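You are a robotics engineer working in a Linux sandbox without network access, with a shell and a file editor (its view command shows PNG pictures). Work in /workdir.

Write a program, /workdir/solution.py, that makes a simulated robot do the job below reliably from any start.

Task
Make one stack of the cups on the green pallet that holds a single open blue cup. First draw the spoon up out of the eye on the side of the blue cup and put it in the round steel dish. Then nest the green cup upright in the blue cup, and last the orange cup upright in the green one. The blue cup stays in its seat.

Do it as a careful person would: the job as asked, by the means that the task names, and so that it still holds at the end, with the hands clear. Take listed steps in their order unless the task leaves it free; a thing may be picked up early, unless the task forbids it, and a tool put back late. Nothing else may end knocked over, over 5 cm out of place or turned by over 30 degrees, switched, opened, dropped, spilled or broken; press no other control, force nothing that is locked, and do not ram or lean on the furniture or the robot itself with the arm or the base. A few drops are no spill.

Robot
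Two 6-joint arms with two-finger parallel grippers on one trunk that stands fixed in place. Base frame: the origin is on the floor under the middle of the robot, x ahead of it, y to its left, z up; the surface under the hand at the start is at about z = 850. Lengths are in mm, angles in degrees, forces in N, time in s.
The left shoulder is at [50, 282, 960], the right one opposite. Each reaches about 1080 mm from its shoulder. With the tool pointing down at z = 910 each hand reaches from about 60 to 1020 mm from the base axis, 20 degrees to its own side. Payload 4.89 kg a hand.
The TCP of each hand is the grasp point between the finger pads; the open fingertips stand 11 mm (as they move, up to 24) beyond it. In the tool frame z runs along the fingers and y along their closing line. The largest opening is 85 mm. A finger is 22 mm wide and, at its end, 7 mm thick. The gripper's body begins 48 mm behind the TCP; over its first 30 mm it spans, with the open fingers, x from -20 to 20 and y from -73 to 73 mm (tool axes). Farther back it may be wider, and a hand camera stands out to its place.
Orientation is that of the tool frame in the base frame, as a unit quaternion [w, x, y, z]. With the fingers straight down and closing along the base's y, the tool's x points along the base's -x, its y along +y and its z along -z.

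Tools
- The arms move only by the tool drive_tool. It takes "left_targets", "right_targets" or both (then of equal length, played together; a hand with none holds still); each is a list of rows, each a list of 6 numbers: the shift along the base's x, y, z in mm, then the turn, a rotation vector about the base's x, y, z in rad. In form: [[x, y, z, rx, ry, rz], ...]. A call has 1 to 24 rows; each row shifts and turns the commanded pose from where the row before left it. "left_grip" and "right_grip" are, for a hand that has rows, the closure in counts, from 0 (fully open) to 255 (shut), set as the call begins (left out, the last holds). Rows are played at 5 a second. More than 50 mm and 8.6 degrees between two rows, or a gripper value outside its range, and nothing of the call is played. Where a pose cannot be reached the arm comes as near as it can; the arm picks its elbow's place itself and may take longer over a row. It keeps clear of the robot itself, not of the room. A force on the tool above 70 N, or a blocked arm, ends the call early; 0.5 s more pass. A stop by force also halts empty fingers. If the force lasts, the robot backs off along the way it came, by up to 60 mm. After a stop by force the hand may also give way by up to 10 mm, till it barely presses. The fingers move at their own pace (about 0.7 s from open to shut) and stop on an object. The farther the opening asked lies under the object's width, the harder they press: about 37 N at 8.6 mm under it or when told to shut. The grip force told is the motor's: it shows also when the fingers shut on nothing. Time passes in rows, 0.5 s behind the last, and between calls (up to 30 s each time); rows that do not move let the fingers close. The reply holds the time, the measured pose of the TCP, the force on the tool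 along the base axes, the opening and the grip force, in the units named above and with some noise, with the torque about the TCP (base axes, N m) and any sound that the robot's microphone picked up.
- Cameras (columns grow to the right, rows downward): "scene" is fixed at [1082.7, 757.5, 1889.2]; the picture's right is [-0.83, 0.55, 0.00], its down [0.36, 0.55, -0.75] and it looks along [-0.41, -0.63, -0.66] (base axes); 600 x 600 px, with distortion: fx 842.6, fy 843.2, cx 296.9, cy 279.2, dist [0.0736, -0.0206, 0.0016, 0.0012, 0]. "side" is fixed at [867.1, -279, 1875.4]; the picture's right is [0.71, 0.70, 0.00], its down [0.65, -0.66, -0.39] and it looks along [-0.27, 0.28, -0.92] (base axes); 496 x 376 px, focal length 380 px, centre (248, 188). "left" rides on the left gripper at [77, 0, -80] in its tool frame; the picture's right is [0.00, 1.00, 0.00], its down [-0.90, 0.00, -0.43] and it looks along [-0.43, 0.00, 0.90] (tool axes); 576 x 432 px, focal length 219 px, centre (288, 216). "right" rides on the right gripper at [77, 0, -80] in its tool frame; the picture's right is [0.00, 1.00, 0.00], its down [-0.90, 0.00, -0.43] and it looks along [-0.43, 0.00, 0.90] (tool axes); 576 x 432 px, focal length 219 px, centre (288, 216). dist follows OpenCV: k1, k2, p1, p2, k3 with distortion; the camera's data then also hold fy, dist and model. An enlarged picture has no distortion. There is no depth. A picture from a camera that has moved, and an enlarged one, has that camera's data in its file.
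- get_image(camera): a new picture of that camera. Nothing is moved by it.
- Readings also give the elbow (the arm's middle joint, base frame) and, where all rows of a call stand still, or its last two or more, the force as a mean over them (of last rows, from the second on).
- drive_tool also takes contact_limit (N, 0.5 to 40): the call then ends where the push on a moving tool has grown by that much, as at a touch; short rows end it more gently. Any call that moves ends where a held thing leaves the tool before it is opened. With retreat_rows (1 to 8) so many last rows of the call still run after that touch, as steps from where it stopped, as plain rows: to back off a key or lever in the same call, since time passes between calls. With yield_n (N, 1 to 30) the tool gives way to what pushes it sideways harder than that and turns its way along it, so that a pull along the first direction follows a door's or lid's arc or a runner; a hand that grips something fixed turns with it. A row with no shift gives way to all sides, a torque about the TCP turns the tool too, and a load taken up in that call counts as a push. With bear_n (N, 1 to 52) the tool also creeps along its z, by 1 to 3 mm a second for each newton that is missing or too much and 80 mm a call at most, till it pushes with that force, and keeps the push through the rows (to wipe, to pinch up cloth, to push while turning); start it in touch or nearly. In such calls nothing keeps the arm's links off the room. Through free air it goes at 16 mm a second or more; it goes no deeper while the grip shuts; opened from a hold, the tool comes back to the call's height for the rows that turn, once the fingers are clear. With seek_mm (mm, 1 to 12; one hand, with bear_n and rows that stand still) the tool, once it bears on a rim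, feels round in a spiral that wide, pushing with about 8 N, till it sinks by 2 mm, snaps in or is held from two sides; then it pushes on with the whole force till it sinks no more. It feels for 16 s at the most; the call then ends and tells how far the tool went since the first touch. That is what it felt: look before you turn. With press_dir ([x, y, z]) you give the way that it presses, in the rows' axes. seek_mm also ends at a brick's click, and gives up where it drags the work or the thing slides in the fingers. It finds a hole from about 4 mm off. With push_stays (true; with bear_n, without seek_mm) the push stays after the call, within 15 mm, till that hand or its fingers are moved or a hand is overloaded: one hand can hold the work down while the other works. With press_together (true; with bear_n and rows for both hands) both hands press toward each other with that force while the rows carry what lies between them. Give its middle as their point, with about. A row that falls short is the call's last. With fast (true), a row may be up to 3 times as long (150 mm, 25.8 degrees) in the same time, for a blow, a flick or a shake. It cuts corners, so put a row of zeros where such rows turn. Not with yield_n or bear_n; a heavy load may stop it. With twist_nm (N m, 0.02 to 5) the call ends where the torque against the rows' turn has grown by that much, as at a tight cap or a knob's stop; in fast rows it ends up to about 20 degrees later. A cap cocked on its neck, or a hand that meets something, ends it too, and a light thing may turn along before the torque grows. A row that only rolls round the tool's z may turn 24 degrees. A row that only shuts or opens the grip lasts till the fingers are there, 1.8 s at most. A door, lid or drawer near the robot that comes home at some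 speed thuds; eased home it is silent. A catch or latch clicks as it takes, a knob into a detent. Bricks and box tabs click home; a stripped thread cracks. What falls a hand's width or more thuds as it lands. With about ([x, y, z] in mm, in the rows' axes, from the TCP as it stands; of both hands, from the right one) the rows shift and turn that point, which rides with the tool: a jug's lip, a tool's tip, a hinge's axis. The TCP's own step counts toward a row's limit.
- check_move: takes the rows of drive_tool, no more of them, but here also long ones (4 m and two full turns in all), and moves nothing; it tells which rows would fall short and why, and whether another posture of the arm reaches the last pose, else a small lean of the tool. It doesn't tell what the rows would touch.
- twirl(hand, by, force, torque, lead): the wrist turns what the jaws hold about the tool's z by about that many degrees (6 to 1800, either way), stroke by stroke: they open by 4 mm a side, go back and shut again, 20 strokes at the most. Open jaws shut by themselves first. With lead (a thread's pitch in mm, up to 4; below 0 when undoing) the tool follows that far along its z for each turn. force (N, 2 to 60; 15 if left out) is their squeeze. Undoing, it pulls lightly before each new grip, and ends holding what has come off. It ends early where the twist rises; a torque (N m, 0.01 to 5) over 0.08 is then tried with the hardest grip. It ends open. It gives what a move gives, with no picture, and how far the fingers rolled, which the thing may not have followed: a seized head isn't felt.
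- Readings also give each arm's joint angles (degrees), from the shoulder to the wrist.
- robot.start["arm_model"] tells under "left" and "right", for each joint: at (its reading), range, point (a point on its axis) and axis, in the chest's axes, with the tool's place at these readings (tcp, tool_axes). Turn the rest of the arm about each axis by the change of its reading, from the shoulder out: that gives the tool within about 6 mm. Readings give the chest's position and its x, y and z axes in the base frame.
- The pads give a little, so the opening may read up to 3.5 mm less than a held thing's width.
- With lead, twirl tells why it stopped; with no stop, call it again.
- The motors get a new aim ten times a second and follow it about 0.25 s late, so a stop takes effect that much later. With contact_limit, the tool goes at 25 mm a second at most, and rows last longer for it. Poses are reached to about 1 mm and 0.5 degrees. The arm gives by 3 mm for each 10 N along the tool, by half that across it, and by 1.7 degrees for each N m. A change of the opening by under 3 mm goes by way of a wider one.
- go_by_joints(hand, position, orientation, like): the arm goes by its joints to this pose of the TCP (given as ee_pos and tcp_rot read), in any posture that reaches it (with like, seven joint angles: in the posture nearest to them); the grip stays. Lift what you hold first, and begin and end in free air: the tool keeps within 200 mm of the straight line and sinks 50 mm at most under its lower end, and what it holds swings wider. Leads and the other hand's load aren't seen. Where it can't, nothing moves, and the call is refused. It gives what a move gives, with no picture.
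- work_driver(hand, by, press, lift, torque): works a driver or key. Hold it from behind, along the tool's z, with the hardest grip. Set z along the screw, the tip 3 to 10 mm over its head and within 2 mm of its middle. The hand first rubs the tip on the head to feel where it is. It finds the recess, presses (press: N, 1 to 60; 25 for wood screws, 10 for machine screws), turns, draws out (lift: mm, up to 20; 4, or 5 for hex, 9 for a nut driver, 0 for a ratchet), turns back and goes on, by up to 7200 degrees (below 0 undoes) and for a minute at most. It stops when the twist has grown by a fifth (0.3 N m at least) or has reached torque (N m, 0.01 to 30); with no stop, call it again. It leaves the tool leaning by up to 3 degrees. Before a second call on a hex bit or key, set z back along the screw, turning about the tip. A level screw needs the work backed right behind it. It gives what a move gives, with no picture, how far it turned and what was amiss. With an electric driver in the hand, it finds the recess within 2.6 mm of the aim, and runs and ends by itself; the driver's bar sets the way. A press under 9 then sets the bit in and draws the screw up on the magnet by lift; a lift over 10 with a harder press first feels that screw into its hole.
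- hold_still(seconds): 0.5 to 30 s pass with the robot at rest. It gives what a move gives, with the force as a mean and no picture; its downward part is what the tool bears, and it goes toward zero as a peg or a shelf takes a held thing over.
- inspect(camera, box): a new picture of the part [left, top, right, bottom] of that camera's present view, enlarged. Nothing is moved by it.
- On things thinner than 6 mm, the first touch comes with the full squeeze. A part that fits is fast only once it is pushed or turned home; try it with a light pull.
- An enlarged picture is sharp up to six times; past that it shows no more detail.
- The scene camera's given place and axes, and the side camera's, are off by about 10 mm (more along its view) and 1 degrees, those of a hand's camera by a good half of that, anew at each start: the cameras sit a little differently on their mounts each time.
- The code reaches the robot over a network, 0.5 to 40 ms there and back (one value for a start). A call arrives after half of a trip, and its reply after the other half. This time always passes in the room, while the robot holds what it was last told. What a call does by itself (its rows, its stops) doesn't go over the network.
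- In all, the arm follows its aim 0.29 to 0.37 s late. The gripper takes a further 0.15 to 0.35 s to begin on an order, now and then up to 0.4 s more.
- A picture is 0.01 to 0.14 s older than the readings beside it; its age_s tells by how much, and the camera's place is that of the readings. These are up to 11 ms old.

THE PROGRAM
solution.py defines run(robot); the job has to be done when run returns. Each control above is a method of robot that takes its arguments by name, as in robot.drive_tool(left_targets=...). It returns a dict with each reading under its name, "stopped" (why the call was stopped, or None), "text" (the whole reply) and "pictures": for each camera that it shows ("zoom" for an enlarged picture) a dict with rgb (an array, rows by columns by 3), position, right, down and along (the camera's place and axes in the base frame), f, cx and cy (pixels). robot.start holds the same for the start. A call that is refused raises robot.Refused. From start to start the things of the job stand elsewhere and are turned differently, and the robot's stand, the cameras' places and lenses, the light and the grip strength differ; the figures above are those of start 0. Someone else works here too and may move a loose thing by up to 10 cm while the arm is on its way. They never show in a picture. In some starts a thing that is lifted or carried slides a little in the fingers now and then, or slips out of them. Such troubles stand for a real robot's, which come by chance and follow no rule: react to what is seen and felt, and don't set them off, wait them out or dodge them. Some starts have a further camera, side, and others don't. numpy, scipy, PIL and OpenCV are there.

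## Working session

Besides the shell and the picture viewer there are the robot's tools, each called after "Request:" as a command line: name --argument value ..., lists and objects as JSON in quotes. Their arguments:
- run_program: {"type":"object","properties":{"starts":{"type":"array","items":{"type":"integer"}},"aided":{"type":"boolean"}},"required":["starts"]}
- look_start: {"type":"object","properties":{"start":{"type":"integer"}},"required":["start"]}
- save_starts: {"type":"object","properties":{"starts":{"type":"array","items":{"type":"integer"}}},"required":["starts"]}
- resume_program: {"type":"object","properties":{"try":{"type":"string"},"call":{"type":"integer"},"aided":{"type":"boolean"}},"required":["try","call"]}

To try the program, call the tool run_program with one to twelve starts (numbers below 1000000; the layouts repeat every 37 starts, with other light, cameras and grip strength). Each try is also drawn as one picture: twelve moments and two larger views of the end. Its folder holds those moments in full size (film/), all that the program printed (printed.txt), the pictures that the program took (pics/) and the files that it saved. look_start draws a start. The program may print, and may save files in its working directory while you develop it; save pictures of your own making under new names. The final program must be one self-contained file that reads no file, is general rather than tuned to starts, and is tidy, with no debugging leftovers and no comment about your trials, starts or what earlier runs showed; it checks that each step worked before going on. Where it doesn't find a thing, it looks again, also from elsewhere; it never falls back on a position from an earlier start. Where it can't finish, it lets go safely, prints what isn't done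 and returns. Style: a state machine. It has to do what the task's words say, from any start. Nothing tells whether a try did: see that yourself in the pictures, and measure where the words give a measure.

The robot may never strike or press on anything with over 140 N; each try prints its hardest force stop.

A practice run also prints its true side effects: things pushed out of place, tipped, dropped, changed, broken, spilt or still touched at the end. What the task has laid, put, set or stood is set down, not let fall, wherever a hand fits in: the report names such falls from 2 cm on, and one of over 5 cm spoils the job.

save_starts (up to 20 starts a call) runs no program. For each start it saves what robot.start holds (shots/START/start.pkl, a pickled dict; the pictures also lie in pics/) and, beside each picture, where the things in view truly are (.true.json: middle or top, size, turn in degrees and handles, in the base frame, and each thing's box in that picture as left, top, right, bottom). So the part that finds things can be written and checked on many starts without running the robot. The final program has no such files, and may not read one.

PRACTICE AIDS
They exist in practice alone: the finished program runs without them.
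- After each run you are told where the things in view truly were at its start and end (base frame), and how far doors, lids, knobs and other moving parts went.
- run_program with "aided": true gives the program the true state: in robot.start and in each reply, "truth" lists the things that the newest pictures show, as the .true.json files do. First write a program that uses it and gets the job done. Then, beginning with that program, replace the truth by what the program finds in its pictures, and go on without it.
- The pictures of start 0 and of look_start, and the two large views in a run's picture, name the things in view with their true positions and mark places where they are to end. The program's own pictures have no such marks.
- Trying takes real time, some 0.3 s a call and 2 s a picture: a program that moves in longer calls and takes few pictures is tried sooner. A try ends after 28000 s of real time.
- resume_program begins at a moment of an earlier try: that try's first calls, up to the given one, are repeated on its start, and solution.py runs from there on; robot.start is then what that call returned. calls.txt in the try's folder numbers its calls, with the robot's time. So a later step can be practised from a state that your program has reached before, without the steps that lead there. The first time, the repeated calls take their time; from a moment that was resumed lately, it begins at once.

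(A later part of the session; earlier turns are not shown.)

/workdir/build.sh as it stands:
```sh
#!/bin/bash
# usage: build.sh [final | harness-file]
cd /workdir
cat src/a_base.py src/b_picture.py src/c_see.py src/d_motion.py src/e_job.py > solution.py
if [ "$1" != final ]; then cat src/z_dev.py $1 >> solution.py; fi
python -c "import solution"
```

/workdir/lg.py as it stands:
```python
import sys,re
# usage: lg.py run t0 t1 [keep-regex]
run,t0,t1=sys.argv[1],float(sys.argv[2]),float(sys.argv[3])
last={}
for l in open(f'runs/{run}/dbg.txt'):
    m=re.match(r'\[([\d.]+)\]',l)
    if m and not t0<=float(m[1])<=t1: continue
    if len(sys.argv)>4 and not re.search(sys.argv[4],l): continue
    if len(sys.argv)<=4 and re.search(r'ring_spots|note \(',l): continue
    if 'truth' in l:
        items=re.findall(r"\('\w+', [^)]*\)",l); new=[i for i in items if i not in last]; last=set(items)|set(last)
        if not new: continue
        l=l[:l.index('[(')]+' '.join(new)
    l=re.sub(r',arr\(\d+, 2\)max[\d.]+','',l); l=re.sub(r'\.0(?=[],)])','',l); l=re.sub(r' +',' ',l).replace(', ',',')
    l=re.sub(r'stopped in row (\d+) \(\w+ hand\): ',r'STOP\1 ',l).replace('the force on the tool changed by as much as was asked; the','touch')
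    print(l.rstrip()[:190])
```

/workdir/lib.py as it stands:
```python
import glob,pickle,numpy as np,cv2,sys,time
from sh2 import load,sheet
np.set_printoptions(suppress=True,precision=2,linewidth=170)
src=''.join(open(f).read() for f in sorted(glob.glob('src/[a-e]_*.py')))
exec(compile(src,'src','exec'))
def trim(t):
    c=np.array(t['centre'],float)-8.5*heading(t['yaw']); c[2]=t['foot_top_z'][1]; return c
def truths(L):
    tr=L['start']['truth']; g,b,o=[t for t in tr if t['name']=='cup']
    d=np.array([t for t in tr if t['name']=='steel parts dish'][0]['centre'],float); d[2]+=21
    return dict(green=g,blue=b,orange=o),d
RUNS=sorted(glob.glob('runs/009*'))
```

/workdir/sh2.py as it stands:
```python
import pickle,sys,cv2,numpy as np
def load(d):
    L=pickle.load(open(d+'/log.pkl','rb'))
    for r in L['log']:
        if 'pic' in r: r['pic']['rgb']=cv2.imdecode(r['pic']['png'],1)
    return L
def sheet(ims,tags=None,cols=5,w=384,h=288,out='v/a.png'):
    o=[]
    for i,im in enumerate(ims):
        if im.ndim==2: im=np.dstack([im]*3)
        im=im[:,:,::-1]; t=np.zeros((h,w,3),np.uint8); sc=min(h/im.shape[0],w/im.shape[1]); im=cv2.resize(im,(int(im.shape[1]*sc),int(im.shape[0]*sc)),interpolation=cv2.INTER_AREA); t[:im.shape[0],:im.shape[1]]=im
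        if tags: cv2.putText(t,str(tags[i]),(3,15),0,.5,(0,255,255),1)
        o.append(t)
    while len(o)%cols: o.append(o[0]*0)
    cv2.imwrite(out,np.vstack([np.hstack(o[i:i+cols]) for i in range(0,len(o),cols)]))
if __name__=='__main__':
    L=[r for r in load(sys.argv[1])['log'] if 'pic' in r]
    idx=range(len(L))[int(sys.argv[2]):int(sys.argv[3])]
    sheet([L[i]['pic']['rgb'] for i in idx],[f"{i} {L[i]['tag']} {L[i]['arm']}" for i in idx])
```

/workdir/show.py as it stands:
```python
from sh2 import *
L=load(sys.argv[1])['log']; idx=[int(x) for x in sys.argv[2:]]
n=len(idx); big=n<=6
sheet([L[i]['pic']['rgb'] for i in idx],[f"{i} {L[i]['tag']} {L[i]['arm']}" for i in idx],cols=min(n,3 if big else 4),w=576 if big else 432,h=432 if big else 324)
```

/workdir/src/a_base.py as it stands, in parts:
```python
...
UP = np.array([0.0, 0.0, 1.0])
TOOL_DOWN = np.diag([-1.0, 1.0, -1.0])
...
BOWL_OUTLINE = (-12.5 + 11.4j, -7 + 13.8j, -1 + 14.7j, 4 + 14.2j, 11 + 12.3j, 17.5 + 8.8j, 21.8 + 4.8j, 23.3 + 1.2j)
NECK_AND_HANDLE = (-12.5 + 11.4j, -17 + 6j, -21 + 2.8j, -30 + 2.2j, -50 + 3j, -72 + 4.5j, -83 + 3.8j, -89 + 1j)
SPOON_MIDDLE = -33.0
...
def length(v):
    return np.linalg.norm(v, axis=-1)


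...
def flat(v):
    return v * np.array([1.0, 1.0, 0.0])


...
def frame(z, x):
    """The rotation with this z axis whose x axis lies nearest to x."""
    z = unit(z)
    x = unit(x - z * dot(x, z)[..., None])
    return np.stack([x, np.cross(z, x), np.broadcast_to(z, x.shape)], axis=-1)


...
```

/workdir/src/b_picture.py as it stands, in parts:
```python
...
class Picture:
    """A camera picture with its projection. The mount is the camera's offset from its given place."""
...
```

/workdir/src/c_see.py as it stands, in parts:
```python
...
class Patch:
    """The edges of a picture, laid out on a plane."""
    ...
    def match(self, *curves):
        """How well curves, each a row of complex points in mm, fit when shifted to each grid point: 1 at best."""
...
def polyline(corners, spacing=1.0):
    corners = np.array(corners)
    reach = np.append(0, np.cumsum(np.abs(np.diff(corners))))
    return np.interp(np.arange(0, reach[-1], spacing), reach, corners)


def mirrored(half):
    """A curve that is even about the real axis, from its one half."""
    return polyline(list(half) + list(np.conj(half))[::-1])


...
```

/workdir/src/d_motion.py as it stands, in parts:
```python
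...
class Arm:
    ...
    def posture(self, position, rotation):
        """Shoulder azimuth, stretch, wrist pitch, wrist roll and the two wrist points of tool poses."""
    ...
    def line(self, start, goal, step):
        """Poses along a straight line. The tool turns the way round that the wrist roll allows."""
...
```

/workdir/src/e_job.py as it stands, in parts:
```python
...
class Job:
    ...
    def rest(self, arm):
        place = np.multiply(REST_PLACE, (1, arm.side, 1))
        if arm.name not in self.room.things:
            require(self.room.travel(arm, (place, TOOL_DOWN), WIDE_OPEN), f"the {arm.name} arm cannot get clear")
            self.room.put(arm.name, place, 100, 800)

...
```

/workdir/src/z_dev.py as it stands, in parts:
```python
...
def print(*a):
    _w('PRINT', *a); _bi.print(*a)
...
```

```bash
cd /workdir && python lg.py 012_start6 64 260 | grep -v "cup_spots\|\[437,\|\[462,\|\[340,\|_fit\|find_dish\|find_mouth\|STATE\|post.*w 85" | head -50;  python lg.py 012_start6 260 750 "truth|lying" | head -20
```

```text
[67.5] go right [512,-175,1000] n 14 err [0.6,0.4,-0.4] post [521,-7,-66] w 29.2 8.0
[68.9] go right [460,-219,988] n 4 err [-1.6,1.3,-0.1] post [471,-12,-64] w 41.4 0.0
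[70.5] go right [458,-217,988] n 2 err [0.2,0,0.5] post [472,-12,-64] w 25.7 0.1
[70.5] PRINT LAY_SPOON: the load has slipped out of the fingers
[95.9] truth 20 ('cof',[476,-162,853],7,174) ('ste',[460,-255,871],30,0) ('cup',[461,-36,898],111,0) ('cup',[753,84,925],-101,0) ('cup',[414,182,898],-172,0)
[112.3] fit_mount (((pic20),(pic21),(pic22),(pic23),(pic24)),[755.2,90.7,974]) -> ([-3.72,-0.95,1.34,0.1,0.46,-0.15],[754.2,92.8,972.6],0.07)
[119.2] find_lying_spoon (pic25,[461.2,-255.9,867.6]) -> (0.20,[442.8,-250.3,867.6],76)
[130] find_lying_spoon (pic28,[458.3,-217.3,853.6]) -> (0.85,[475.9,-162.1,853.6],8)
[133.4] find_lying_spoon (pic29,[475.9,-162.1,853.6]) -> (0.90,[475.9,-162.1,853.6],8)
[137.1] go left [489,-160,925] n 11 err [4,-2.2,-0.5] post [696,-15,-44] w 24.3 0.0
[138.8] go left [489,-160,869] n 13 err [2.4,-1.6,38.2] post [689,-14,-44] w 24.3 0.0 STOP6 touch c
[139.9] go left [491,-162,909] n 2 err [0.1,0.2,-0.1] post [689,-14,-44] w 23.9 0.2
[141.9] go left [491,-162,908] n 2 err [0,0,0] post [689,-14,-44] w 0.1 18.5
[143.9] go left [491,-162,908] n 2 err [0,0,0] post [689,-14,-44] w 23.8 0.1
[146] go left [508,-159,955] n 7 err [1.5,1.3,0.5] post [714,-15,-43] w 23.8 0.0
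[146] PRINT FETCH_SPOON: the fingers missed the spoon
[170.7] find_lying_spoon (pic36,[461.2,-257.4,867.6]) -> (0.18,[444.4,-246.2,867.6],74)
[180.7] find_lying_spoon (pic39,[458.3,-217.3,853.6]) -> (0.82,[475.9,-162.1,853.6],7)
[184.1] find_lying_spoon (pic40,[475.9,-162.1,853.6]) -> (0.93,[475.9,-162.9,853.6],7)
[189.7] go right [489,-161,925] n 20 err [1.7,1.9,0.3] post [521,-20,7] w 24.5 0.1
[191.4] go right [489,-161,869] n 13 err [1.2,1.5,36.9] post [513,-20,7] w 23.9 0.2 STOP6 touch
[192.5] go right [490,-160,907] n 2 err [-0.9,0.2,0.2] post [512,-20,7] w 24.5 0.1
[194.7] go right [489,-160,908] n 2 err [0,0,0.1] post [512,-20,7] w 0.2 17.8
[196.5] go right [489,-160,908] n 2 err [0,0,0] post [512,-20,7] w 24.0 0.1
[198.6] go right [506,-158,955] n 7 err [0.8,-0.8,-1.3] post [547,-20,7] w 24.0 0.1
[198.6] PRINT FETCH_SPOON: the fingers missed the spoon
[224] find_lying_spoon (pic47,[461.2,-255.9,867.6]) -> (0.19,[451.6,-250.3,867.6],79)
[234.7] find_lying_spoon (pic50,[458.3,-217.3,853.6]) -> (0.79,[475.9,-162.1,853.6],7)
[237.9] find_lying_spoon (pic51,[475.9,-162.1,853.6]) -> (0.88,[475.1,-162.1,853.6],7)
[241.7] go left [488,-161,925] n 11 err [-1.9,1.6,1] post [690,-15,-44] w 23.4 0.1
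[243.5] go left [488,-161,869] n 13 err [0.5,0.3,37.8] post [687,-14,-44] w 23.4 0.0 STOP6 touch c
[244.6] go left [488,-160,908] n 2 err [0,-0.2,-0.4] post [687,-15,-44] w 23.4 0.1
[246.4] go left [488,-160,908] n 2 err [0,0,0] post [687,-15,-44] w 0.2 20.3
[248.2] go left [488,-160,908] n 2 err [0,0,0] post [687,-15,-44] w 24.0 0.1
[250.3] go left [506,-158,955] n 7 err [0.2,-0.1,-1] post [712,-15,-43] w 24.0 0.0
[250.3] PRINT FETCH_SPOON: the fingers missed the spoon
[274.9] truth 58 ('cof',[476,-162,853],7,174) ('ste',[460,-255,871],30,0) ('cup',[461,-36,898],111,0) ('cup',[753,84,925],-101,0) ('cup',[414,182,898],-172,0)
[274.9] find_lying_spoon (pic58,[461.2,-257.4,867.6]) -> (0.18,[444.4,-246.2,867.6],72)
[284.7] find_lying_spoon (pic61,[458.3,-217.3,853.6]) -> (0.84,[476.7,-162.9,853.6],8)
[288.1] find_lying_spoon (pic62,[476.7,-162.9,853.6]) -> (0.91,[475.1,-162.9,853.6],7)
[327.4] find_lying_spoon (pic69,[461.2,-255.9,867.6]) -> (0.20,[447.6,-251.1,867.6],79)
[338.1] find_lying_spoon (pic72,[458.3,-217.3,853.6]) -> (0.85,[475.1,-162.1,853.6],7)
[341.2] find_lying_spoon (pic73,[475.1,-162.1,853.6]) -> (0.90,[475.1,-162.1,853.6],7)
[377.9] find_lying_spoon (pic80,[461.2,-257.4,867.6]) -> (0.19,[434.8,-248.6,867.6],256)
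[387.5] find_lying_spoon (pic83,[458.3,-217.3,853.6]) -> (0.87,[476.7,-162.9,853.6],7)
[390.8] find_lying_spoon (pic84,[476.7,-162.9,853.6]) -> (0.92,[475.1,-162.9,853.6],7)
[430.4] find_lying_spoon (pic91,[461.2,-255.9,867.6]) -> (0.19,[446.8,-251.1,867.6],79)
[441.1] find_lying_spoon (pic94,[458.3,-217.3,853.6]) -> (0.80,[475.1,-162.1,853.6],7)
[444.5] find_lying_spoon (pic95,[475.1,-162.1,853.6]) -> (0.91,[475.1,-162.1,853.6],7)
[481.7] truth 102 ('ste',[459,-256,871],31,0)
[481.7] find_lying_spoon (pic102,[461.2,-257.4,867.6]) -> (0.18,[434,-245.4,867.6],249)
[491.7] find_lying_spoon (pic105,[458.3,-217.3,853.6]) -> (0.84,[476.7,-162.9,853.6],7)
[495.2] find_lying_spoon (pic106,[476.7,-162.9,853.6]) -> (0.91,[475.9,-162.9,853.6],7)
[534.6] find_lying_spoon (pic113,[461.2,-257.4,867.6]) -> (0.19,[445.2,-246.2,867.6],75)
[545.4] find_lying_spoon (pic116,[458.3,-217.3,853.6]) -> (0.81,[476.7,-162.9,853.6],7)
[548.8] find_lying_spoon (pic117,[476.7,-162.9,853.6]) -> (0.91,[475.1,-162.1,853.6],7)
```

```bash
cd /workdir && python show.py runs/012_start12 23 24 31 35 && for s in 8 13 14 15 17; do echo == $s; python lg.py 012_start$s 60 135 "lying|truth.*cof" | cut -c1-100; done
```

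```text
== 8
[99.7] truth 20 ('cof',[589,-192,853],85,13) ('ste',[523,-446,871],94,0) ('cup',[625,-186,898],125,0
[99.7] find_lying_spoon (pic20,[523.5,-444.6,868.1]) -> (0.32,[505.1,-434.2,868.1],64)
== 13
[98.4] truth 20 ('cof',[783,-148,854],-15,174) ('ste',[438,-319,871],41,0) ('cup',[464,-82,898],48,0
[98.4] find_lying_spoon (pic20,[439.4,-320.8,867.5]) -> (0.28,[439.4,-283.2,867.5],186)
== 14
[100.2] truth 20 ('cof',[504,-323,853],115,13) ('ste',[426,-337,871],38,0) ('cup',[741,-208,898],-41
[100.2] find_lying_spoon (pic20,[426.6,-335.4,867.8]) -> (0.26,[400.2,-332.2,867.8],82)
[132.7] truth 30 ('cup',[790,-178,898],-39,0)
== 15
[98.5] truth 20 ('cof',[519,-73,853],87,174) ('ste',[347,-299,871],57,0) ('cup',[287,-52,898],57,0) 
[98.5] find_lying_spoon (pic20,[346.1,-300.6,867.8]) -> (0.29,[319.7,-299,867.8],91)
== 17
[96.9] truth 20 ('cof',[588,63,853],-80,13) ('ste',[459,-274,871],13,0) ('cup',[661,69,898],-168,0) 
[120.7] find_lying_spoon (pic25,[461.2,-272.8,867.7]) -> (0.25,[469.2,-242.4,867.7],176)
[132.4] find_lying_spoon (pic28,[514.4,-185,853.7]) -> (0.37,[499.2,-327.4,853.7],224)
```

View /workdir/v/a.png

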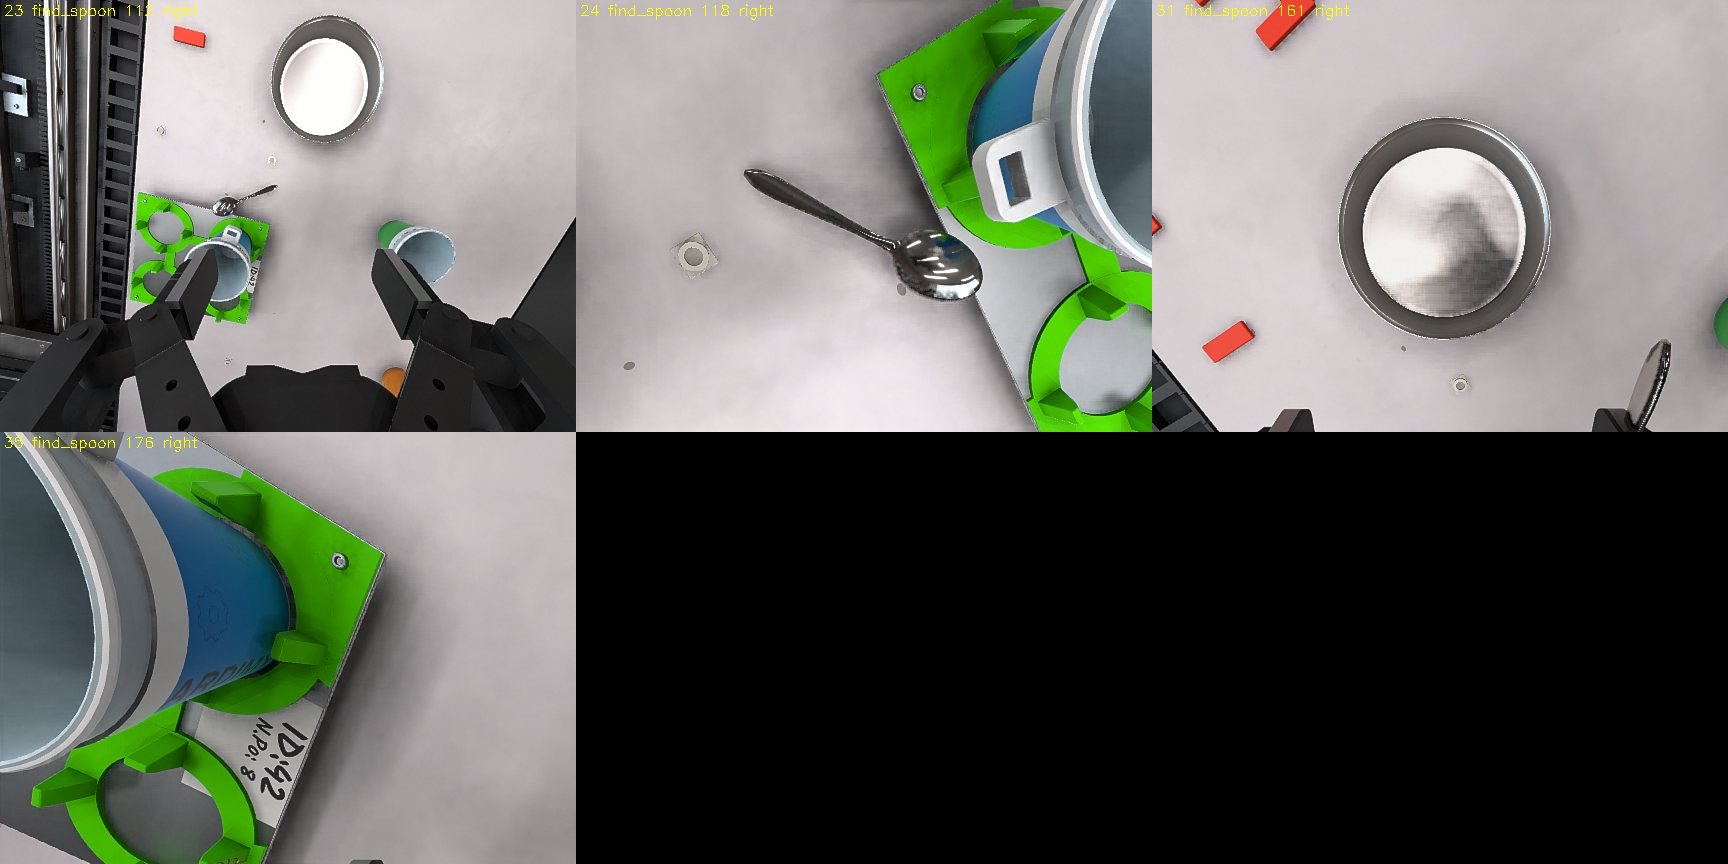

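```bash
cd /workdir && echo 15; python lg.py 012_start15 98 146 | grep -v "\[437,\|\[462,\|\[340,"; echo 8;  python lg.py 012_start8 0 999 "PRINT" | head -3; for s in 10 14 6; do echo == $s; grep -B3 "PRINT.*\(did not get\|cannot get\)" runs/012_start$s/dbg.txt | cut -c1-150; done
```

```text
15
[98.5] go right [377,-242,1080] n 11 err [-2,-0.1,0.7] post [461,-7,-47] w 85.4 0.1
[98.5] truth 20 ('cof',[519,-73,853],87,174) ('ste',[347,-299,871],57,0) ('cup',[287,-52,898],57,0) ('cup',[666,82,925],-100,0) ('cup',[326,151,898],-17,0)
[98.5] find_dish (pic20,[346.1,-296.1,891.8]) -> [346.1,-300.6,891.8]
[98.5] find_lying_spoon (pic20,[346.1,-300.6,867.8]) -> (0.29,[319.7,-299,867.8],91)
[98.5] STATE check_stack
[102.6] go right [644,120,1112] n 14 err [3.2,-1.3,-0.1] post [727,14,-42] w 85.4 0.0
[102.6] find_mouth (pic21,[666.5,90.1,972.5]) -> (0.99,[666.7,90.4,972.6],[-0,0,1])
[102.6] STATE find_cup
[106.1] go right [432,-48,1042] n 10 err [-1,0.9,1.5] post [554,-11,-63] w 85.4 0.0
[106.1] cup_spots ((pic22),green) -> ([310,-70,887.8])
[110] go right [290,-9,1101] n 15 err [-0.6,0,-2] post [421,22,44] w 85.4 0.0
[110] cup_spots ((pic24),green) -> ()
[110] PRINT FIND_CUP: the green cup is not where it was
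[110] STATE recover
[111.6] STATE survey
[128.7] cup_spots ((pic25,pic26,pic27,pic28,pic29,pic30),green) -> ([295,-55,887.8])
[128.7] cup_spots ((pic25,pic26,pic27,pic28,pic29,pic30),orange) -> ([330,160,887.8],[945,-640,887.8])
[128.7] STATE check_stack
[138.8] go right [629,122,1108] n 21 err [-0.9,0.3,-0] post [708,16,-56] w 85.4 0.1
[138.8] find_mouth (pic31,[666.7,90.4,972.5]) -> (1.00,[667,90.3,972.6],[0,-0,1])
[138.8] STATE find_cup
[142.2] go right [430,-49,1041] n 9 err [0.7,2.2,1.4] post [556,-12,-63] w 85.4 0.1
[142.2] cup_spots ((pic32),green) -> ([310,-70,887.8])
8
[71.5] PRINT LAY_SPOON: the load has slipped out of the fingers
[135.3] PRINT NEST_CUP: the load has slipped out of the fingers
[245.5] PRINT FIND_CUP: the orange cup is not where it was
== 10
[204.9]     go left [785.0, 132.0, 1090.0] n 20 err [0.1, -0.4, -0.4] post [691.0, 16.0, -82.0] w 5.2 27.6  
[206.2]     go left [808.0, 141.0, 1076.0] n 3 err [1.3, 0.6, -0.3] post [703.0, 15.0, -81.0] w 17.1 0.3  
[207.9]     go left [809.0, 142.0, 1075.0] n 2 err [0.0, 0.0, -0.5] post [702.0, 15.0, -81.0] w 5.1 27.0  
[207.9] PRINT NEST_CUP: the hand did not get where it was sent
== 14
[208.8]     go right [664.0, -109.0, 913.0] n 5 err [0.1, -0.3, 0.1] post [550.0, 11.0, 4.0] w 68.6 21.0  
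[208.8] STATE set_cup_down
[215.8]     go right [667.0, -235.0, 925.0] n 27 err [0.4, 5.6, -0.5] post [536.0, -0.0, -90.0] w 68.6 20.4  
[215.8] PRINT SET_CUP_DOWN: the hand did not get where it was sent
== 6
[674.4]    note (blue,[757.9, 91.9, 996.8]) -> None
[674.4] STATE find_cup
[680.0]     go right [340.0, -560.0, 1240.0] n 21 err [-4.6, -6.9, -0.6] post [552.0, 0.0, -53.0] w 85.2 0.1  
[680.0] PRINT FIND_CUP: the right arm cannot get clear
```

```bash
cd /workdir && python lg.py 012_start8 235 246; python - <<'E'
from sh2 import *
A=load('runs/012_start15')['log']; B=load('runs/012_start8')['log']
ib=[i for i,e in enumerate(B) if e['tag'].startswith('find_cup') and 236<float(e['tag'].split()[1])<246]
L=[A[22],A[23],A[24]]+[B[i] for i in ib][:3]
sheet([e['pic']['rgb'] for e in L],[e['tag'] for e in L],cols=3,w=480,h=360)
E
```

```text
[235] go right [654,20,1000] n 2 err [0.8,-0.4,-1.2] post [642,10,77] w 20.1 0.1
[236.8] go right [648,15,1043] n 6 err [-0.6,-0.6,1.2] post [655,10,77] w 20.1 0.0
[236.8] STATE check_stack
[238.8] go right [680,-36,1092] n 6 err [1.1,-0,0.8] post [623,18,74] w 84.8 0.1
[238.8] truth 49 ('cof',[589,-192,853],85,13) ('ste',[523,-446,871],94,0) ('cup',[691,47,949],37,1) ('cup',[683,34,925],-100,0) ('cup',[389,173,898],36,0)
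[238.8] find_mouth (pic49,[682.6,42.4,972.8]) -> (1.00,[683.9,41.2,996.7],[-0,-0.01,1])
[238.8] STATE find_cup
[242] go right [454,19,1002] n 9 err [0.5,-0.7,-0.3] post [490,-15,77] w 84.8 0.1
[242] cup_spots ((pic50),orange) -> ([395,145,888.1])
[245.5] go right [360,74,1084] n 13 err [-1.8,1.5,-1.7] post [485,23,87] w 84.8 0.1
[245.5] cup_spots ((pic52),orange) -> ()
[245.5] PRINT FIND_CUP: the orange cup is not where it was
[245.5] STATE recover
```

View /workdir/v/a.png

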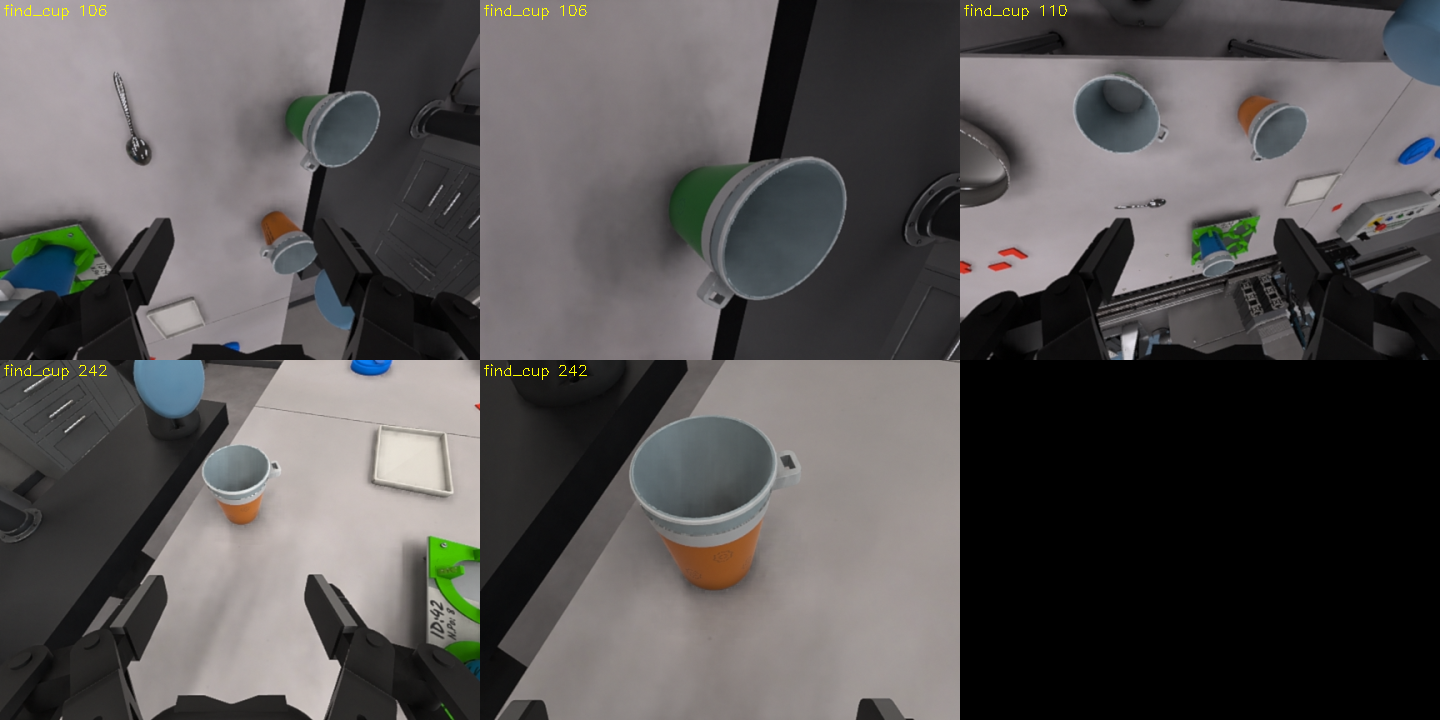

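```bash
cd /workdir && cat > h_chk.py <<'E'

def _rows(arm, P, R):
    rows, prev = [], arm.pose
    for pose in zip(P, R):
        rows.append(np.append(pose[0]-prev[0], Rotation.from_matrix(pose[1] @ prev[1].T).as_rotvec()).tolist()); prev = pose
    return rows
def _harness(job):
    L, A = job.arms
    job.rest(L)
    def chk(name, goal):
        P, R = A.line(A.pose, goal, 60)
        k = np.linspace(0, len(P)-1, min(len(P), 24)).round().astype(int)[1:]
        t = _tm.time(); y = job.robot.check_move(right_targets=_rows(A, P[k], R[k]))
        print(name, np.round(A.posture(*goal)[:4]), len(k), {a: b for a, b in y.items() if a != 'pictures'})
    chk('easy', (np.array([600., -100, 1000]), TOOL_DOWN))
    chk('across', (np.array([273., 352, 1039]), TOOL_DOWN))
    chk('far', (np.array([1100., 0, 1000]), TOOL_DOWN))
    chk('sing', (np.array([667., 4, 926]), frame(np.array([0.62, -0.64, -0.3]), UP)))
    chk('sing2', (np.array([667., 4, 926]), frame(np.array([0.72, -0.69, -0.05]), UP)))
    chk('sing3', (np.array([500., 200, 926]), frame(np.array([-0.72, 0.69, -0.3]), UP)))
E
./build.sh h_chk.py
```

```text
(no output)
```

Request:
run_program --starts '[11]' --aided true

```text
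start 11: the program ran to its end; ended at 3 s after 7 calls; force stops 0; side effects: none; picture: runs/013_start11/film.png
truly, at the start (base frame, mm): coffee spoon middle [842.0, -94.0, 943.0], turned -38.0 degrees; steel parts dish middle [626.0, -303.0, 871.0], turned -160.0 degrees; cup middle [701.0, -67.0, 898.0], turned 93.0 degrees; cup middle [849.0, -55.0, 926.0], turned -100.0 degrees; cup middle [638.0, 166.0, 898.0], turned 165.0 degrees
truly, at the end (base frame, mm): coffee spoon middle [842.0, -94.0, 943.0], turned -38.0 degrees; steel parts dish middle [626.0, -303.0, 871.0], turned -160.0 degrees; cup middle [701.0, -67.0, 898.0], turned 93.0 degrees; cup middle [849.0, -55.0, 926.0], turned -100.0 degrees; cup middle [638.0, 166.0, 898.0], turned 165.0 degrees; lid stopper middle [528.0, 685.0, 872.0], turned to 0.0 degrees (shut 0.0, open 80.0); cup lid middle [519.0, 704.0, 860.0], turned 110.0 degrees
truly, parts that move: lid stopper turns from 0 (shut) to 80 (open) degrees: 0 at the start, 0 to 0 on the way, 0 at the end
-11.0] degrees about the base axes)", 'right hand would fall short': "row 22, 23 (row 22: the arm would meet the robot's body; short by 4.0 mm and 2.0 degrees; no clear posture reaches the last pose from here; it does with the tool turned by [7.0, 8.0, -11.0] degrees about the base axes)", 'truth': [{'name': 'coffee spoon', 'centre': [842.0, -94.0, 943.0], 'size': [113.0, 30.0, 19.0], 'yaw': -38.0, 'tilt': 89, 'foot_top_z': [886.0, 1000.0]}, {'name': 'steel parts dish', 'centre': [626.0, -303.0, 871.0], 'size': [150.0, 146.0, 42.0], 'yaw': -160.0, 'tilt': 0, 'foot_top_z': [850.0, 892.0]}, {'name': 'cup', 'centre': [701.0, -67.0, 898.0], 'size': [99.0, 82.0, 95.0], 'yaw': 93.0, 'tilt': 0, 'foot_top_z': [850.0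, 945.0]}, {'name': 'cup', 'centre': [849.0, -55.0, 926.0], 'size': [99.0, 82.0, 95.0], 'yaw': -100.0, 'tilt': 0, 'foot_top_z': [878.0, 974.0]}, {'name': 'cup', 'centre': [638.0, 166.0, 898.0], 'size': [99.0, 82.0, 95.0], 'yaw': 165.0, 'tilt': 0, 'foot_top_z': [850.0, 945.0]}, {'name': 'lid stopper', 'centre': [528.0, 685.0, 872.0], 'handles': [[538.0, 669.0, 872.0]], 'moves': 'turns', 'axis': [0.0, 0.0, 1.0], 'pivot': [520.0, 700.0, 872.0], 'now': 0.0, 'shut_open': [0.0, 80.0]}, {'name': 'cup lid', 'centre': [519.0, 704.0, 860.0], 'size': [98.0, 91.0, 20.0], 'yaw': 110.0, 'tilt': 0, 'foot_top_z': [850.0, 870.0]}]}
sing3 [ 27. 691. -48.  40.] 12 {'stopped': None, 'text': 'every row is in reach', 'every row is in reach': '', 'truth': [{'name': 'coffee spoon', 'centre': [842.0, -94.0, 943.0], 'size': [113.0, 30.0, 19.0], 'yaw': -38.0, 'tilt': 89, 'foot_top_z': [886.0, 1000.0]}, {'name': 'steel parts dish', 'centre': [626.0, -303.0, 871.0], 'size': [150.0, 146.0, 42.0], 'yaw': -160.0, 'tilt': 0, 'foot_top_z': [850.0, 892.0]}, {'name': 'cup', 'centre': [701.0, -67.0, 898.0], 'size': [99.0, 82.0, 95.0], 'yaw': 93.0, 'tilt': 0, 'foot_top_z': [850.0, 945.0]}, {'name': 'cup', 'centre': [849.0, -55.0, 926.0], 'size': [99.0, 82.0, 95.0], 'yaw': -100.0, 'tilt': 0, 'foot_top_z': [878.0, 974.0]}, {'name': 'cup', 'centre': [638.0, 166.0, 898.0], 'size': [99.0, 82.0, 95.0], 'yaw': 165.0, 'tilt': 0, 'foot_top_z': [850.0, 945.0]}, {'name': 'lid stopper', 'centre': [528.0, 685.0, 872.0], 'handles': [[538.0, 669.0, 872.0]], 'moves': 'turns', 'axis': [0.0, 0.0, 1.0], 'pivot': [520.0, 700.0, 872.0], 'now': 0.0, 'shut_open': [0.0, 80.0]}, {'name': 'cup lid', 'centre': [519.0, 704.0, 860.0], 'size': [98.0, 91.0, 20.0], 'yaw': 110.0, 'tilt': 0, 'foot_top_z': [850.0, 870.0]}]}
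```

```bash
cd /workdir && sed -E "s/, '(right hand would|every row is in reach').*//" runs/013_start11/printed.txt | cut -c1-330
```

```text
easy [ 18. 586.   0.  18.] 6 {'stopped': None, 'text': 'every row is in reach'
across [ 65. 761.   0.  65.] 12 {'stopped': None, 'text': 'every row is in reach'
far [  15. 1052.    0.   15.] 13 {'stopped': None, 'text': 'right hand would fall short: row 8, 9, 10, 11, 12, 13 (row 8: joint 3 at its end (1 is at the shoulder); short by 25.0 mm and 0.0 degrees; no clear posture reaches the last pose from here)'
sing [ 42. 629.   5. -95.] 23 {'stopped': None, 'text': "right hand would fall short: row 22, 23 (row 22: the arm would meet the robot's body; short by 9.0 mm and 3.0 degrees; no clear posture reaches the last pose from here; it does with the tool turned by [-10.0, -5.0, -10.0] degrees about the base axes)"
sing2 [  43.  657.   46. -136.] 23 {'stopped': None, 'text': "right hand would fall short: row 22, 23 (row 22: the arm would meet the robot's body; short by 4.0 mm and 2.0 degrees; no clear posture reaches the last pose from here; it does with the tool turned by [7.0, 8.0, -11.0] degrees about the base axes)"
sing3 [ 27. 691. -48.  40.] 12 {'stopped': None, 'text': 'every row is in reach'
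```

```bash
cd /workdir && for s in 6 10 17; do echo == $s; python lg.py 012_start$s 90 999 | grep -B7 -A5 "STATE lay_spoon" | cut -c1-140 | head -14; done; python lg.py 012_start10 60 130 "truth|lying" | cut -c1-100
```

```text
== 6
[548.8] find_lying_spoon (pic117,[476.7,-162.9,853.6]) -> (0.91,[475.1,-162.1,853.6],7)
[548.8] STATE fetch_spoon
[552.6] go left [488,-161,925] n 11 err [-1,1.3,-0] post [691,-15,-43] w 24.1 0.0
[555.7] go left [488,-161,869] n 13 err [2.6,1.3,6.8] post [677,-14,-43] w 24.1 0.0 STOP13 touch
[556.8] go left [491,-159,877] n 2 err [-0.3,0.2,0.1] post [677,-14,-43] w 24.1 0.0
[558.8] go left [490,-159,877] n 2 err [0,0,0] post [677,-14,-43] w 8.0 25.2
[560.6] go left [490,-159,902] n 6 err [0.3,-0.1,0.6] post [684,-14,-43] w 8.0 24.3
[560.6] STATE lay_spoon
[563.1] go left [472,-251,981] n 7 err [-0.7,-1.3,-0.2] post [733,-6,-72] w 8.0 24.8
[563.1] truth 118 ('cof',[461,-258,958],30,173)
[563.1] find_dish (pic118,[461.2,-257.4,891.6]) -> [461.2,-255.9,891.6]
[567.9] go left [472,-251,888] n 20 err [0.5,1.9,2.5] post [703,-6,-72] w 8.0 24.5 STOP20 touch
[569.7] go left [473,-249,891] n 2 err [0,0.1,0] post [703,-6,-72] w 20.9 0.1
== 10
[139.5] find_lying_spoon (pic29,[693.6,112.2,854.1]) -> (0.84,[692.8,113.8,854.1],116)
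[139.5] STATE fetch_spoon
[143.4] go left [691,118,924] n 13 err [0.2,0.2,-1.2] post [620,0,50] w 24.2 0.2
[146.3] go left [691,118,868] n 12 err [0.7,-0.6,6.3] post [607,0,49] w 24.2 0.0 STOP12 touch
[147.5] go left [691,118,875] n 2 err [-0.3,0.1,0] post [607,0,49] w 24.2 0.1
[149.6] go left [691,118,875] n 2 err [0,0,0.1] post [607,0,49] w 7.9 30.1
[151.5] go left [691,118,900] n 6 err [0.1,0,0.1] post [614,0,49] w 7.9 30.0
[151.5] STATE lay_spoon
[154.7] go left [803,-38,980] n 11 err [0.2,1.1,-0.9] post [805,0,38] w 7.1 29.5
[154.7] truth 30 ('cof',[804,-39,958],119,172)
[154.7] find_dish (pic30,[805.3,-42.5,892.1]) -> [805.3,-39.5,892.1]
[159.5] go left [803,-38,887] n 20 err [0.7,-1.5,3.4] post [782,0,37] w 7.1 29.0
[160.7] go left [803,-38,887] n 2 err [0.5,-1.2,3.4] post [782,0,37] w 7.1 29.2 STOP2 touch c
== 17
[136.1] STATE fetch_spoon
[142.1] go left [340,560,1240] n 24 err [1.8,0.1,1.5] post [555,-0,52] w 85.1 0.1
[145.4] go right [464,-350,926] n 12 err [-1.7,1.1,0.2] post [279,9,-61] w 23.7 0.1
[147] go right [464,-350,870] n 13 err [-0.9,-0.1,40.7] post [270,9,-61] w 23.7 0.1 STOP5 touch
[148.1] go right [463,-350,911] n 2 err [0.2,-0.9,0.4] post [271,9,-62] w 23.7 0.0
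[150.1] go right [464,-351,912] n 2 err [0,0.6,1.5] post [273,9,-61] w 4.2 38.7
[151.9] go right [464,-351,938] n 6 err [0.3,0.2,-2.7] post [285,10,-61] w 3.1 37.8
[151.9] STATE lay_spoon
[154.7] go right [461,-306,982] n 9 err [-0.2,-0.3,1.1] post [381,-5,-106] w 3.4 38.2
[154.7] truth 30 ('ste',[418,-298,897],90,40)
[154.7] find_dish (pic30,[461.2,-272.8,891.7]) -> None
[156.4] go right [461,-306,889] n 20 err [1,-0.2,76.3] post [371,-5,-105] w 3.1 37.2 STOP6 touch
[157.7] go right [461,-306,982] n 3 err [0,-0.3,0.8] post [382,-6,-107] w 3.2 36.4
[106.8] truth 20 ('cof',[692,114,854],116,174) ('ste',[804,-42,873],7,2) ('cup',[375,105,898],81,0) 
[126.2] find_lying_spoon (pic25,[805.3,-42.5,868.1]) -> (0.12,[812.5,-39.3,868.1],58)
```

```bash
cd /workdir && cat > t2.py <<'E'
from lib import *
import re
from multiprocessing import Pool
cases=[]
for run in sorted(glob.glob('runs/01[012]*')):
    L=load(run)['log']; seen=set()
    for l in open(run+'/dbg.txt'):
        m=re.search(r'find_lying_spoon \(pic(\d+),(\[.*?\])\)',l)
        if m:
            i=int(m[1]); c=np.array(eval(m[2])); e=L[i]
            tr=[t for j in (i,i+1,i-1,i-2) if j<len(L) for t in (L[j]['truth'] or []) if t['name']=='coffee spoon']
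            within=40 if c[2]>862 else 190 if e['pic']['f']<230 else 25
            key=(within,tuple((c//20).astype(int)),tuple(tr[0]['centre']) if tr else 0)
            if key in seen: continue
            seen.add(key); cases.append((run[5:],i,Picture(e['pic'],e['mount']),c,within,np.array(tr[0]['centre']) if tr else None))
def find(picture,centre,within,comb):
    bowl = mirrored(BOWL_OUTLINE) - SPOON_MIDDLE
    side = polyline(NECK_AND_HANDLE) - SPOON_MIDDLE
    hb=polyline(BOWL_OUTLINE)-SPOON_MIDDLE
    def search(patch,angles,within):
        best=(-9,)
        far=length(patch.grid-patch.grid[len(patch.grid)//2,len(patch.grid)//2])>within
        for a in angles:
            sp=np.exp(1j*np.radians(a)); P=np.array([patch.match(c*sp) for c in (hb,np.conj(hb),side,np.conj(side))])
            s=comb(P); s[far]=-1; k=np.unravel_index(s.argmax(),s.shape)
            if s[k]>best[0]: best=(s[k],patch.grid[k],a,P[:,k[0],k[1]])
        return best
    c=search(Patch(picture,centre,within+60,1.6,faint=0.04),np.arange(0,360,4),within)
    return c,search(Patch(picture,c[1],70,0.8,faint=0.03),c[2]+np.arange(-4,5),6)
def work(k):
    cv2.setNumThreads(1)
    n,i,p,c,w,t=cases[k]; out=f'{n[1:]:11s}{i:4d} w{w:3d} '
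    present=t is not None and length(flat(t-c))<w+8 and t[2]<900
    out+='T' if present else 'f'
    for comb in (lambda P:P.mean(0),lambda P:P.min(0)):
        c0,f=find(p,c,w,comb); ok=present and length(flat(f[1]-t))<12
        out+=f" | {c0[0]:.2f} {f[0]:.2f} {'ok' if ok else '--'}"
    return present,w,out+f' {f[3]}'
with Pool(8) as P:
    for r in sorted(P.map(work,range(len(cases)))): print(r[2])
E
nproc; time python t2.py
```

```text
2
12_start12   35 w 25 f | 0.54 0.49 -- | 0.41 0.31 -- [0.31 0.43 0.46 0.46]
12_start17   29 w 25 f | 0.44 0.39 -- | 0.31 0.28 -- [0.28 0.44 0.44 0.3 ]
12_start17   42 w 25 f | 0.33 0.26 -- | 0.24 0.19 -- [0.19 0.2  0.19 0.22]
12_start17   44 w 25 f | 0.52 0.48 -- | 0.35 0.36 -- [0.36 0.38 0.36 0.41]
12_start17   57 w 25 f | 0.55 0.52 -- | 0.36 0.32 -- [0.33 0.32 0.43 0.45]
12_start17   68 w 25 f | 0.33 0.23 -- | 0.25 0.16 -- [0.19 0.16 0.19 0.23]
12_start17   70 w 25 f | 0.60 0.55 -- | 0.46 0.39 -- [0.39 0.41 0.42 0.48]
12_start17   94 w 25 f | 0.33 0.27 -- | 0.21 0.16 -- [0.17 0.16 0.27 0.35]
12_start17  120 w 25 f | 0.33 0.30 -- | 0.24 0.19 -- [0.2  0.19 0.19 0.19]
12_start17  135 w 25 f | 0.60 0.57 -- | 0.45 0.41 -- [0.43 0.41 0.5  0.59]
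12_start17  173 w 25 f | 0.43 0.37 -- | 0.33 0.21 -- [0.26 0.26 0.39 0.21]
12_start17  186 w 25 f | 0.33 0.26 -- | 0.25 0.21 -- [0.21 0.23 0.23 0.27]
12_start17  198 w 25 f | 0.40 0.34 -- | 0.32 0.27 -- [0.3  0.27 0.27 0.28]
12_start17  211 w 25 f | 0.51 0.47 -- | 0.33 0.30 -- [0.3  0.33 0.31 0.39]
12_start10   25 w 40 f | 0.23 0.19 -- | 0.15 0.10 -- [0.1  0.1  0.11 0.12]
12_start12   20 w 40 f | 0.28 0.24 -- | 0.18 0.11 -- [0.13 0.31 0.11 0.12]
12_start12   31 w 40 f | 0.27 0.24 -- | 0.21 0.11 -- [0.14 0.25 0.14 0.11]
12_start12   41 w 40 f | 0.33 0.26 -- | 0.18 0.12 -- [0.22 0.36 0.12 0.14]
12_start12   49 w 40 f | 0.29 0.25 -- | 0.19 0.13 -- [0.13 0.13 0.13 0.16]
12_start12   57 w 40 f | 0.26 0.22 -- | 0.19 0.13 -- [0.15 0.13 0.13 0.13]
12_start12   65 w 40 f | 0.29 0.21 -- | 0.21 0.13 -- [0.16 0.17 0.13 0.13]
12_start12   73 w 40 f | 0.29 0.28 -- | 0.19 0.13 -- [0.13 0.15 0.13 0.14]
12_start12   81 w 40 f | 0.28 0.25 -- | 0.19 0.14 -- [0.16 0.14 0.14 0.15]
12_start12   89 w 40 f | 0.29 0.21 -- | 0.20 0.12 -- [0.14 0.15 0.13 0.12]
12_start12   97 w 40 f | 0.28 0.24 -- | 0.21 0.14 -- [0.21 0.24 0.14 0.14]
12_start12  105 w 40 f | 0.29 0.23 -- | 0.19 0.13 -- [0.14 0.15 0.13 0.17]
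12_start12  113 w 40 f | 0.28 0.21 -- | 0.16 0.10 -- [0.1  0.13 0.11 0.12]
12_start12  121 w 40 f | 0.28 0.21 -- | 0.20 0.13 -- [0.22 0.13 0.13 0.13]
12_start12  129 w 40 f | 0.29 0.26 -- | 0.19 0.13 -- [0.16 0.14 0.13 0.13]
12_start12  137 w 40 f | 0.29 0.25 -- | 0.15 0.12 -- [0.14 0.12 0.13 0.12]
12_start13   20 w 40 f | 0.32 0.29 -- | 0.19 0.11 -- [0.38 0.12 0.12 0.11]
12_start14   20 w 40 f | 0.34 0.26 -- | 0.20 0.15 -- [0.19 0.37 0.16 0.15]
12_start15   20 w 40 f | 0.34 0.29 -- | 0.26 0.18 -- [0.18 0.21 0.18 0.19]
12_start17   25 w 40 f | 0.34 0.27 -- | 0.13 0.07 -- [0.07 0.2  0.18 0.12]
12_start17   38 w 40 f | 0.25 0.27 -- | 0.17 0.09 -- [0.24 0.11 0.09 0.09]
12_start17   51 w 40 f | 0.29 0.30 -- | 0.16 0.09 -- [0.25 0.16 0.1  0.09]
12_start17   77 w 40 f | 0.27 0.27 -- | 0.16 0.09 -- [0.18 0.11 0.09 0.09]
12_start17  182 w 40 f | 0.28 0.27 -- | 0.16 0.09 -- [0.2  0.09 0.09 0.09]
12_start17  205 w 40 f | 0.24 0.25 -- | 0.11 0.06 -- [0.18 0.06 0.1  0.06]
12_start6    25 w 40 f | 0.29 0.21 -- | 0.26 0.15 -- [0.21 0.16 0.15 0.16]
12_start8    20 w 40 f | 0.40 0.30 -- | 0.28 0.21 -- [0.21 0.26 0.23 0.23]
12_start12   34 w190 f | 0.58 0.51 -- | 0.47 0.42 -- [0.49 0.43 0.43 0.42]
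12_start17   28 w190 f | 0.45 0.39 -- | 0.23 0.19 -- [0.25 0.19 0.21 0.2 ]
12_start17   41 w190 f | 0.43 0.38 -- | 0.25 0.20 -- [0.2  0.23 0.22 0.42]
12_start17   43 w190 f | 0.58 0.48 -- | 0.51 0.40 -- [0.42 0.4  0.41 0.49]
12_start17  185 w190 f | 0.40 0.32 -- | 0.25 0.23 -- [0.24 0.23 0.42 0.24]
12_start17  187 w190 f | 0.57 0.48 -- | 0.52 0.43 -- [0.44 0.44 0.52 0.43]
12_start10   29 w 25 T | 0.81 0.87 ok | 0.63 0.79 ok [0.95 0.96 0.79 0.8 ]
12_start12   24 w 25 T | 0.70 0.69 ok | 0.62 0.56 ok [0.56 0.6  0.57 0.7 ]
12_start17  175 w 25 T | 0.75 0.77 ok | 0.69 0.70 ok [0.8  0.7  0.75 0.73]
12_start6    29 w 25 T | 0.92 0.91 ok | 0.90 0.87 ok [0.94 0.93 0.87 0.87]
10_start1    15 w 40 T | 0.91 0.91 ok | 0.89 0.87 ok [0.94 0.93 0.9  0.87]
10_start2    15 w 40 T | 0.91 0.93 ok | 0.87 0.90 ok [0.95 0.95 0.9  0.92]
11_start0    15 w 40 T | 0.89 0.92 ok | 0.76 0.92 ok [0.92 0.92 0.93 0.92]
11_start1    15 w 40 T | 0.89 0.92 ok | 0.86 0.91 ok [0.91 0.94 0.93 0.92]
11_start2    15 w 40 T | 0.94 0.92 ok | 0.92 0.88 ok [0.92 0.94 0.88 0.89]
11_start3    15 w 40 T | 0.86 0.85 ok | 0.77 0.81 ok [0.84 0.81 0.85 0.91]
11_start4    21 w 40 T | 0.71 0.71 ok | 0.48 0.57 ok [0.61 0.76 0.58 0.57]
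11_start5    15 w 40 T | 0.60 0.60 ok | 0.49 0.47 ok [0.47 0.51 0.53 0.49]
12_start10   31 w 40 T | 0.84 0.85 ok | 0.76 0.78 ok [0.86 0.93 0.78 0.82]
12_start11   15 w 40 T | 0.77 0.88 ok | 0.64 0.84 ok [0.84 0.86 0.88 0.93]
12_start16   15 w 40 T | 0.82 0.90 ok | 0.78 0.88 ok [0.92 0.88 0.91 0.89]
12_start6   119 w 40 T | 0.90 0.94 ok | 0.85 0.90 ok [0.9  0.98 0.93 0.95]
12_start10   28 w190 T | 0.91 0.88 ok | 0.86 0.80 ok [0.83 0.9  0.8  0.84]
12_start12   23 w190 T | 0.62 0.65 ok | 0.48 0.57 ok [0.57 0.6  0.58 0.77]
12_start17  174 w190 T | 0.75 0.72 ok | 0.60 0.67 ok [0.68 0.82 0.67 0.68]
12_start6    28 w190 T | 0.86 0.87 ok | 0.79 0.81 ok [0.92 0.86 0.88 0.81]
real	3m0.007s
user	5m27.949s
sys	0m1.755s
```

```bash
cd /workdir && python - <<'E'
s=open('t2.py').read()
a=s.index('def find('); 
s=s[:a]+'''
def offset(c,d):
    t=np.gradient(gaussian_filter1d(c.real,3,mode='nearest')+1j*gaussian_filter1d(c.imag,3,mode='nearest')); return c+d*1j*t/np.abs(t)
def find(picture,centre,within,k,d):
    bowl = mirrored(BOWL_OUTLINE) - SPOON_MIDDLE
    handle = mirrored(NECK_AND_HANDLE) - SPOON_MIDDLE
    ob,oh=offset(bowl,d),offset(handle,-d)
    def search(patch,angles,within):
        best=(-9,)
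        far=length(patch.grid-patch.grid[len(patch.grid)//2,len(patch.grid)//2])>within
        for a in angles:
            sp=np.exp(1j*np.radians(a)); s=np.minimum(patch.match(bowl*sp)-k*patch.match(ob*sp),patch.match(handle*sp)-k*patch.match(oh*sp))
            s[far]=-1; i=np.unravel_index(s.argmax(),s.shape)
            if s[i]>best[0]: best=(s[i],patch.grid[i],a)
        return best
    c=search(Patch(picture,centre,within+66,1.6,faint=0.04),np.arange(0,360,4),within)
    return c,search(Patch(picture,c[1],76,0.8,faint=0.03),c[2]+np.arange(-4,5),6)
def work(k):
    cv2.setNumThreads(1)
    n,i,p,c,w,t=cases[k]
    present=t is not None and length(flat(t-c))<w+8 and t[2]<900
    out=[]
    for k,d in ((0,7),(0.6,7),(1,7),(1,10)):
        c0,f=find(p,c,w,k,d); ok=present and length(flat(f[1]-t))<12
        out.append(f[0] if ok or not present else -1)
    return present,w,out
cases=[c for j,c in enumerate(cases) if not (c[0]=='012_start12' and c[4]==40 and j%4)]
with Pool(2) as P: res=P.map(work,range(len(cases)))
for w in (25,40,190):
    T=np.array([r[2] for r in res if r[0] and r[1]==w]); F=np.array([r[2] for r in res if not r[0] and r[1]==w])
    print(w,'true low',np.sort(T,0)[:2].tolist(),'median',np.median(T,0),'false max',F.max(0))
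'''
open('t3.py','w').write(s.replace("np.sort(T,0)[:2].tolist()","*np.sort(T,0)[:2]"))
E
time python t3.py
```

```text
25 true low [0.67 0.6  0.56 0.55] [0.76 0.7  0.67 0.74] median [0.77 0.73 0.71 0.76] false max [0.47 0.44 0.48 0.51]
40 true low [0.5  0.45 0.4  0.45] [0.67 0.69 0.62 0.63] median [0.89 0.81 0.79 0.83] false max [0.3  0.27 0.25 0.27]
190 true low [0.61 0.59 0.58 0.53] [0.71 0.65 0.58 0.65] median [0.77 0.72 0.68 0.67] false max [0.46 0.44 0.43 0.46]
real	5m13.320s
user	9m4.249s
sys	0m1.296s
```

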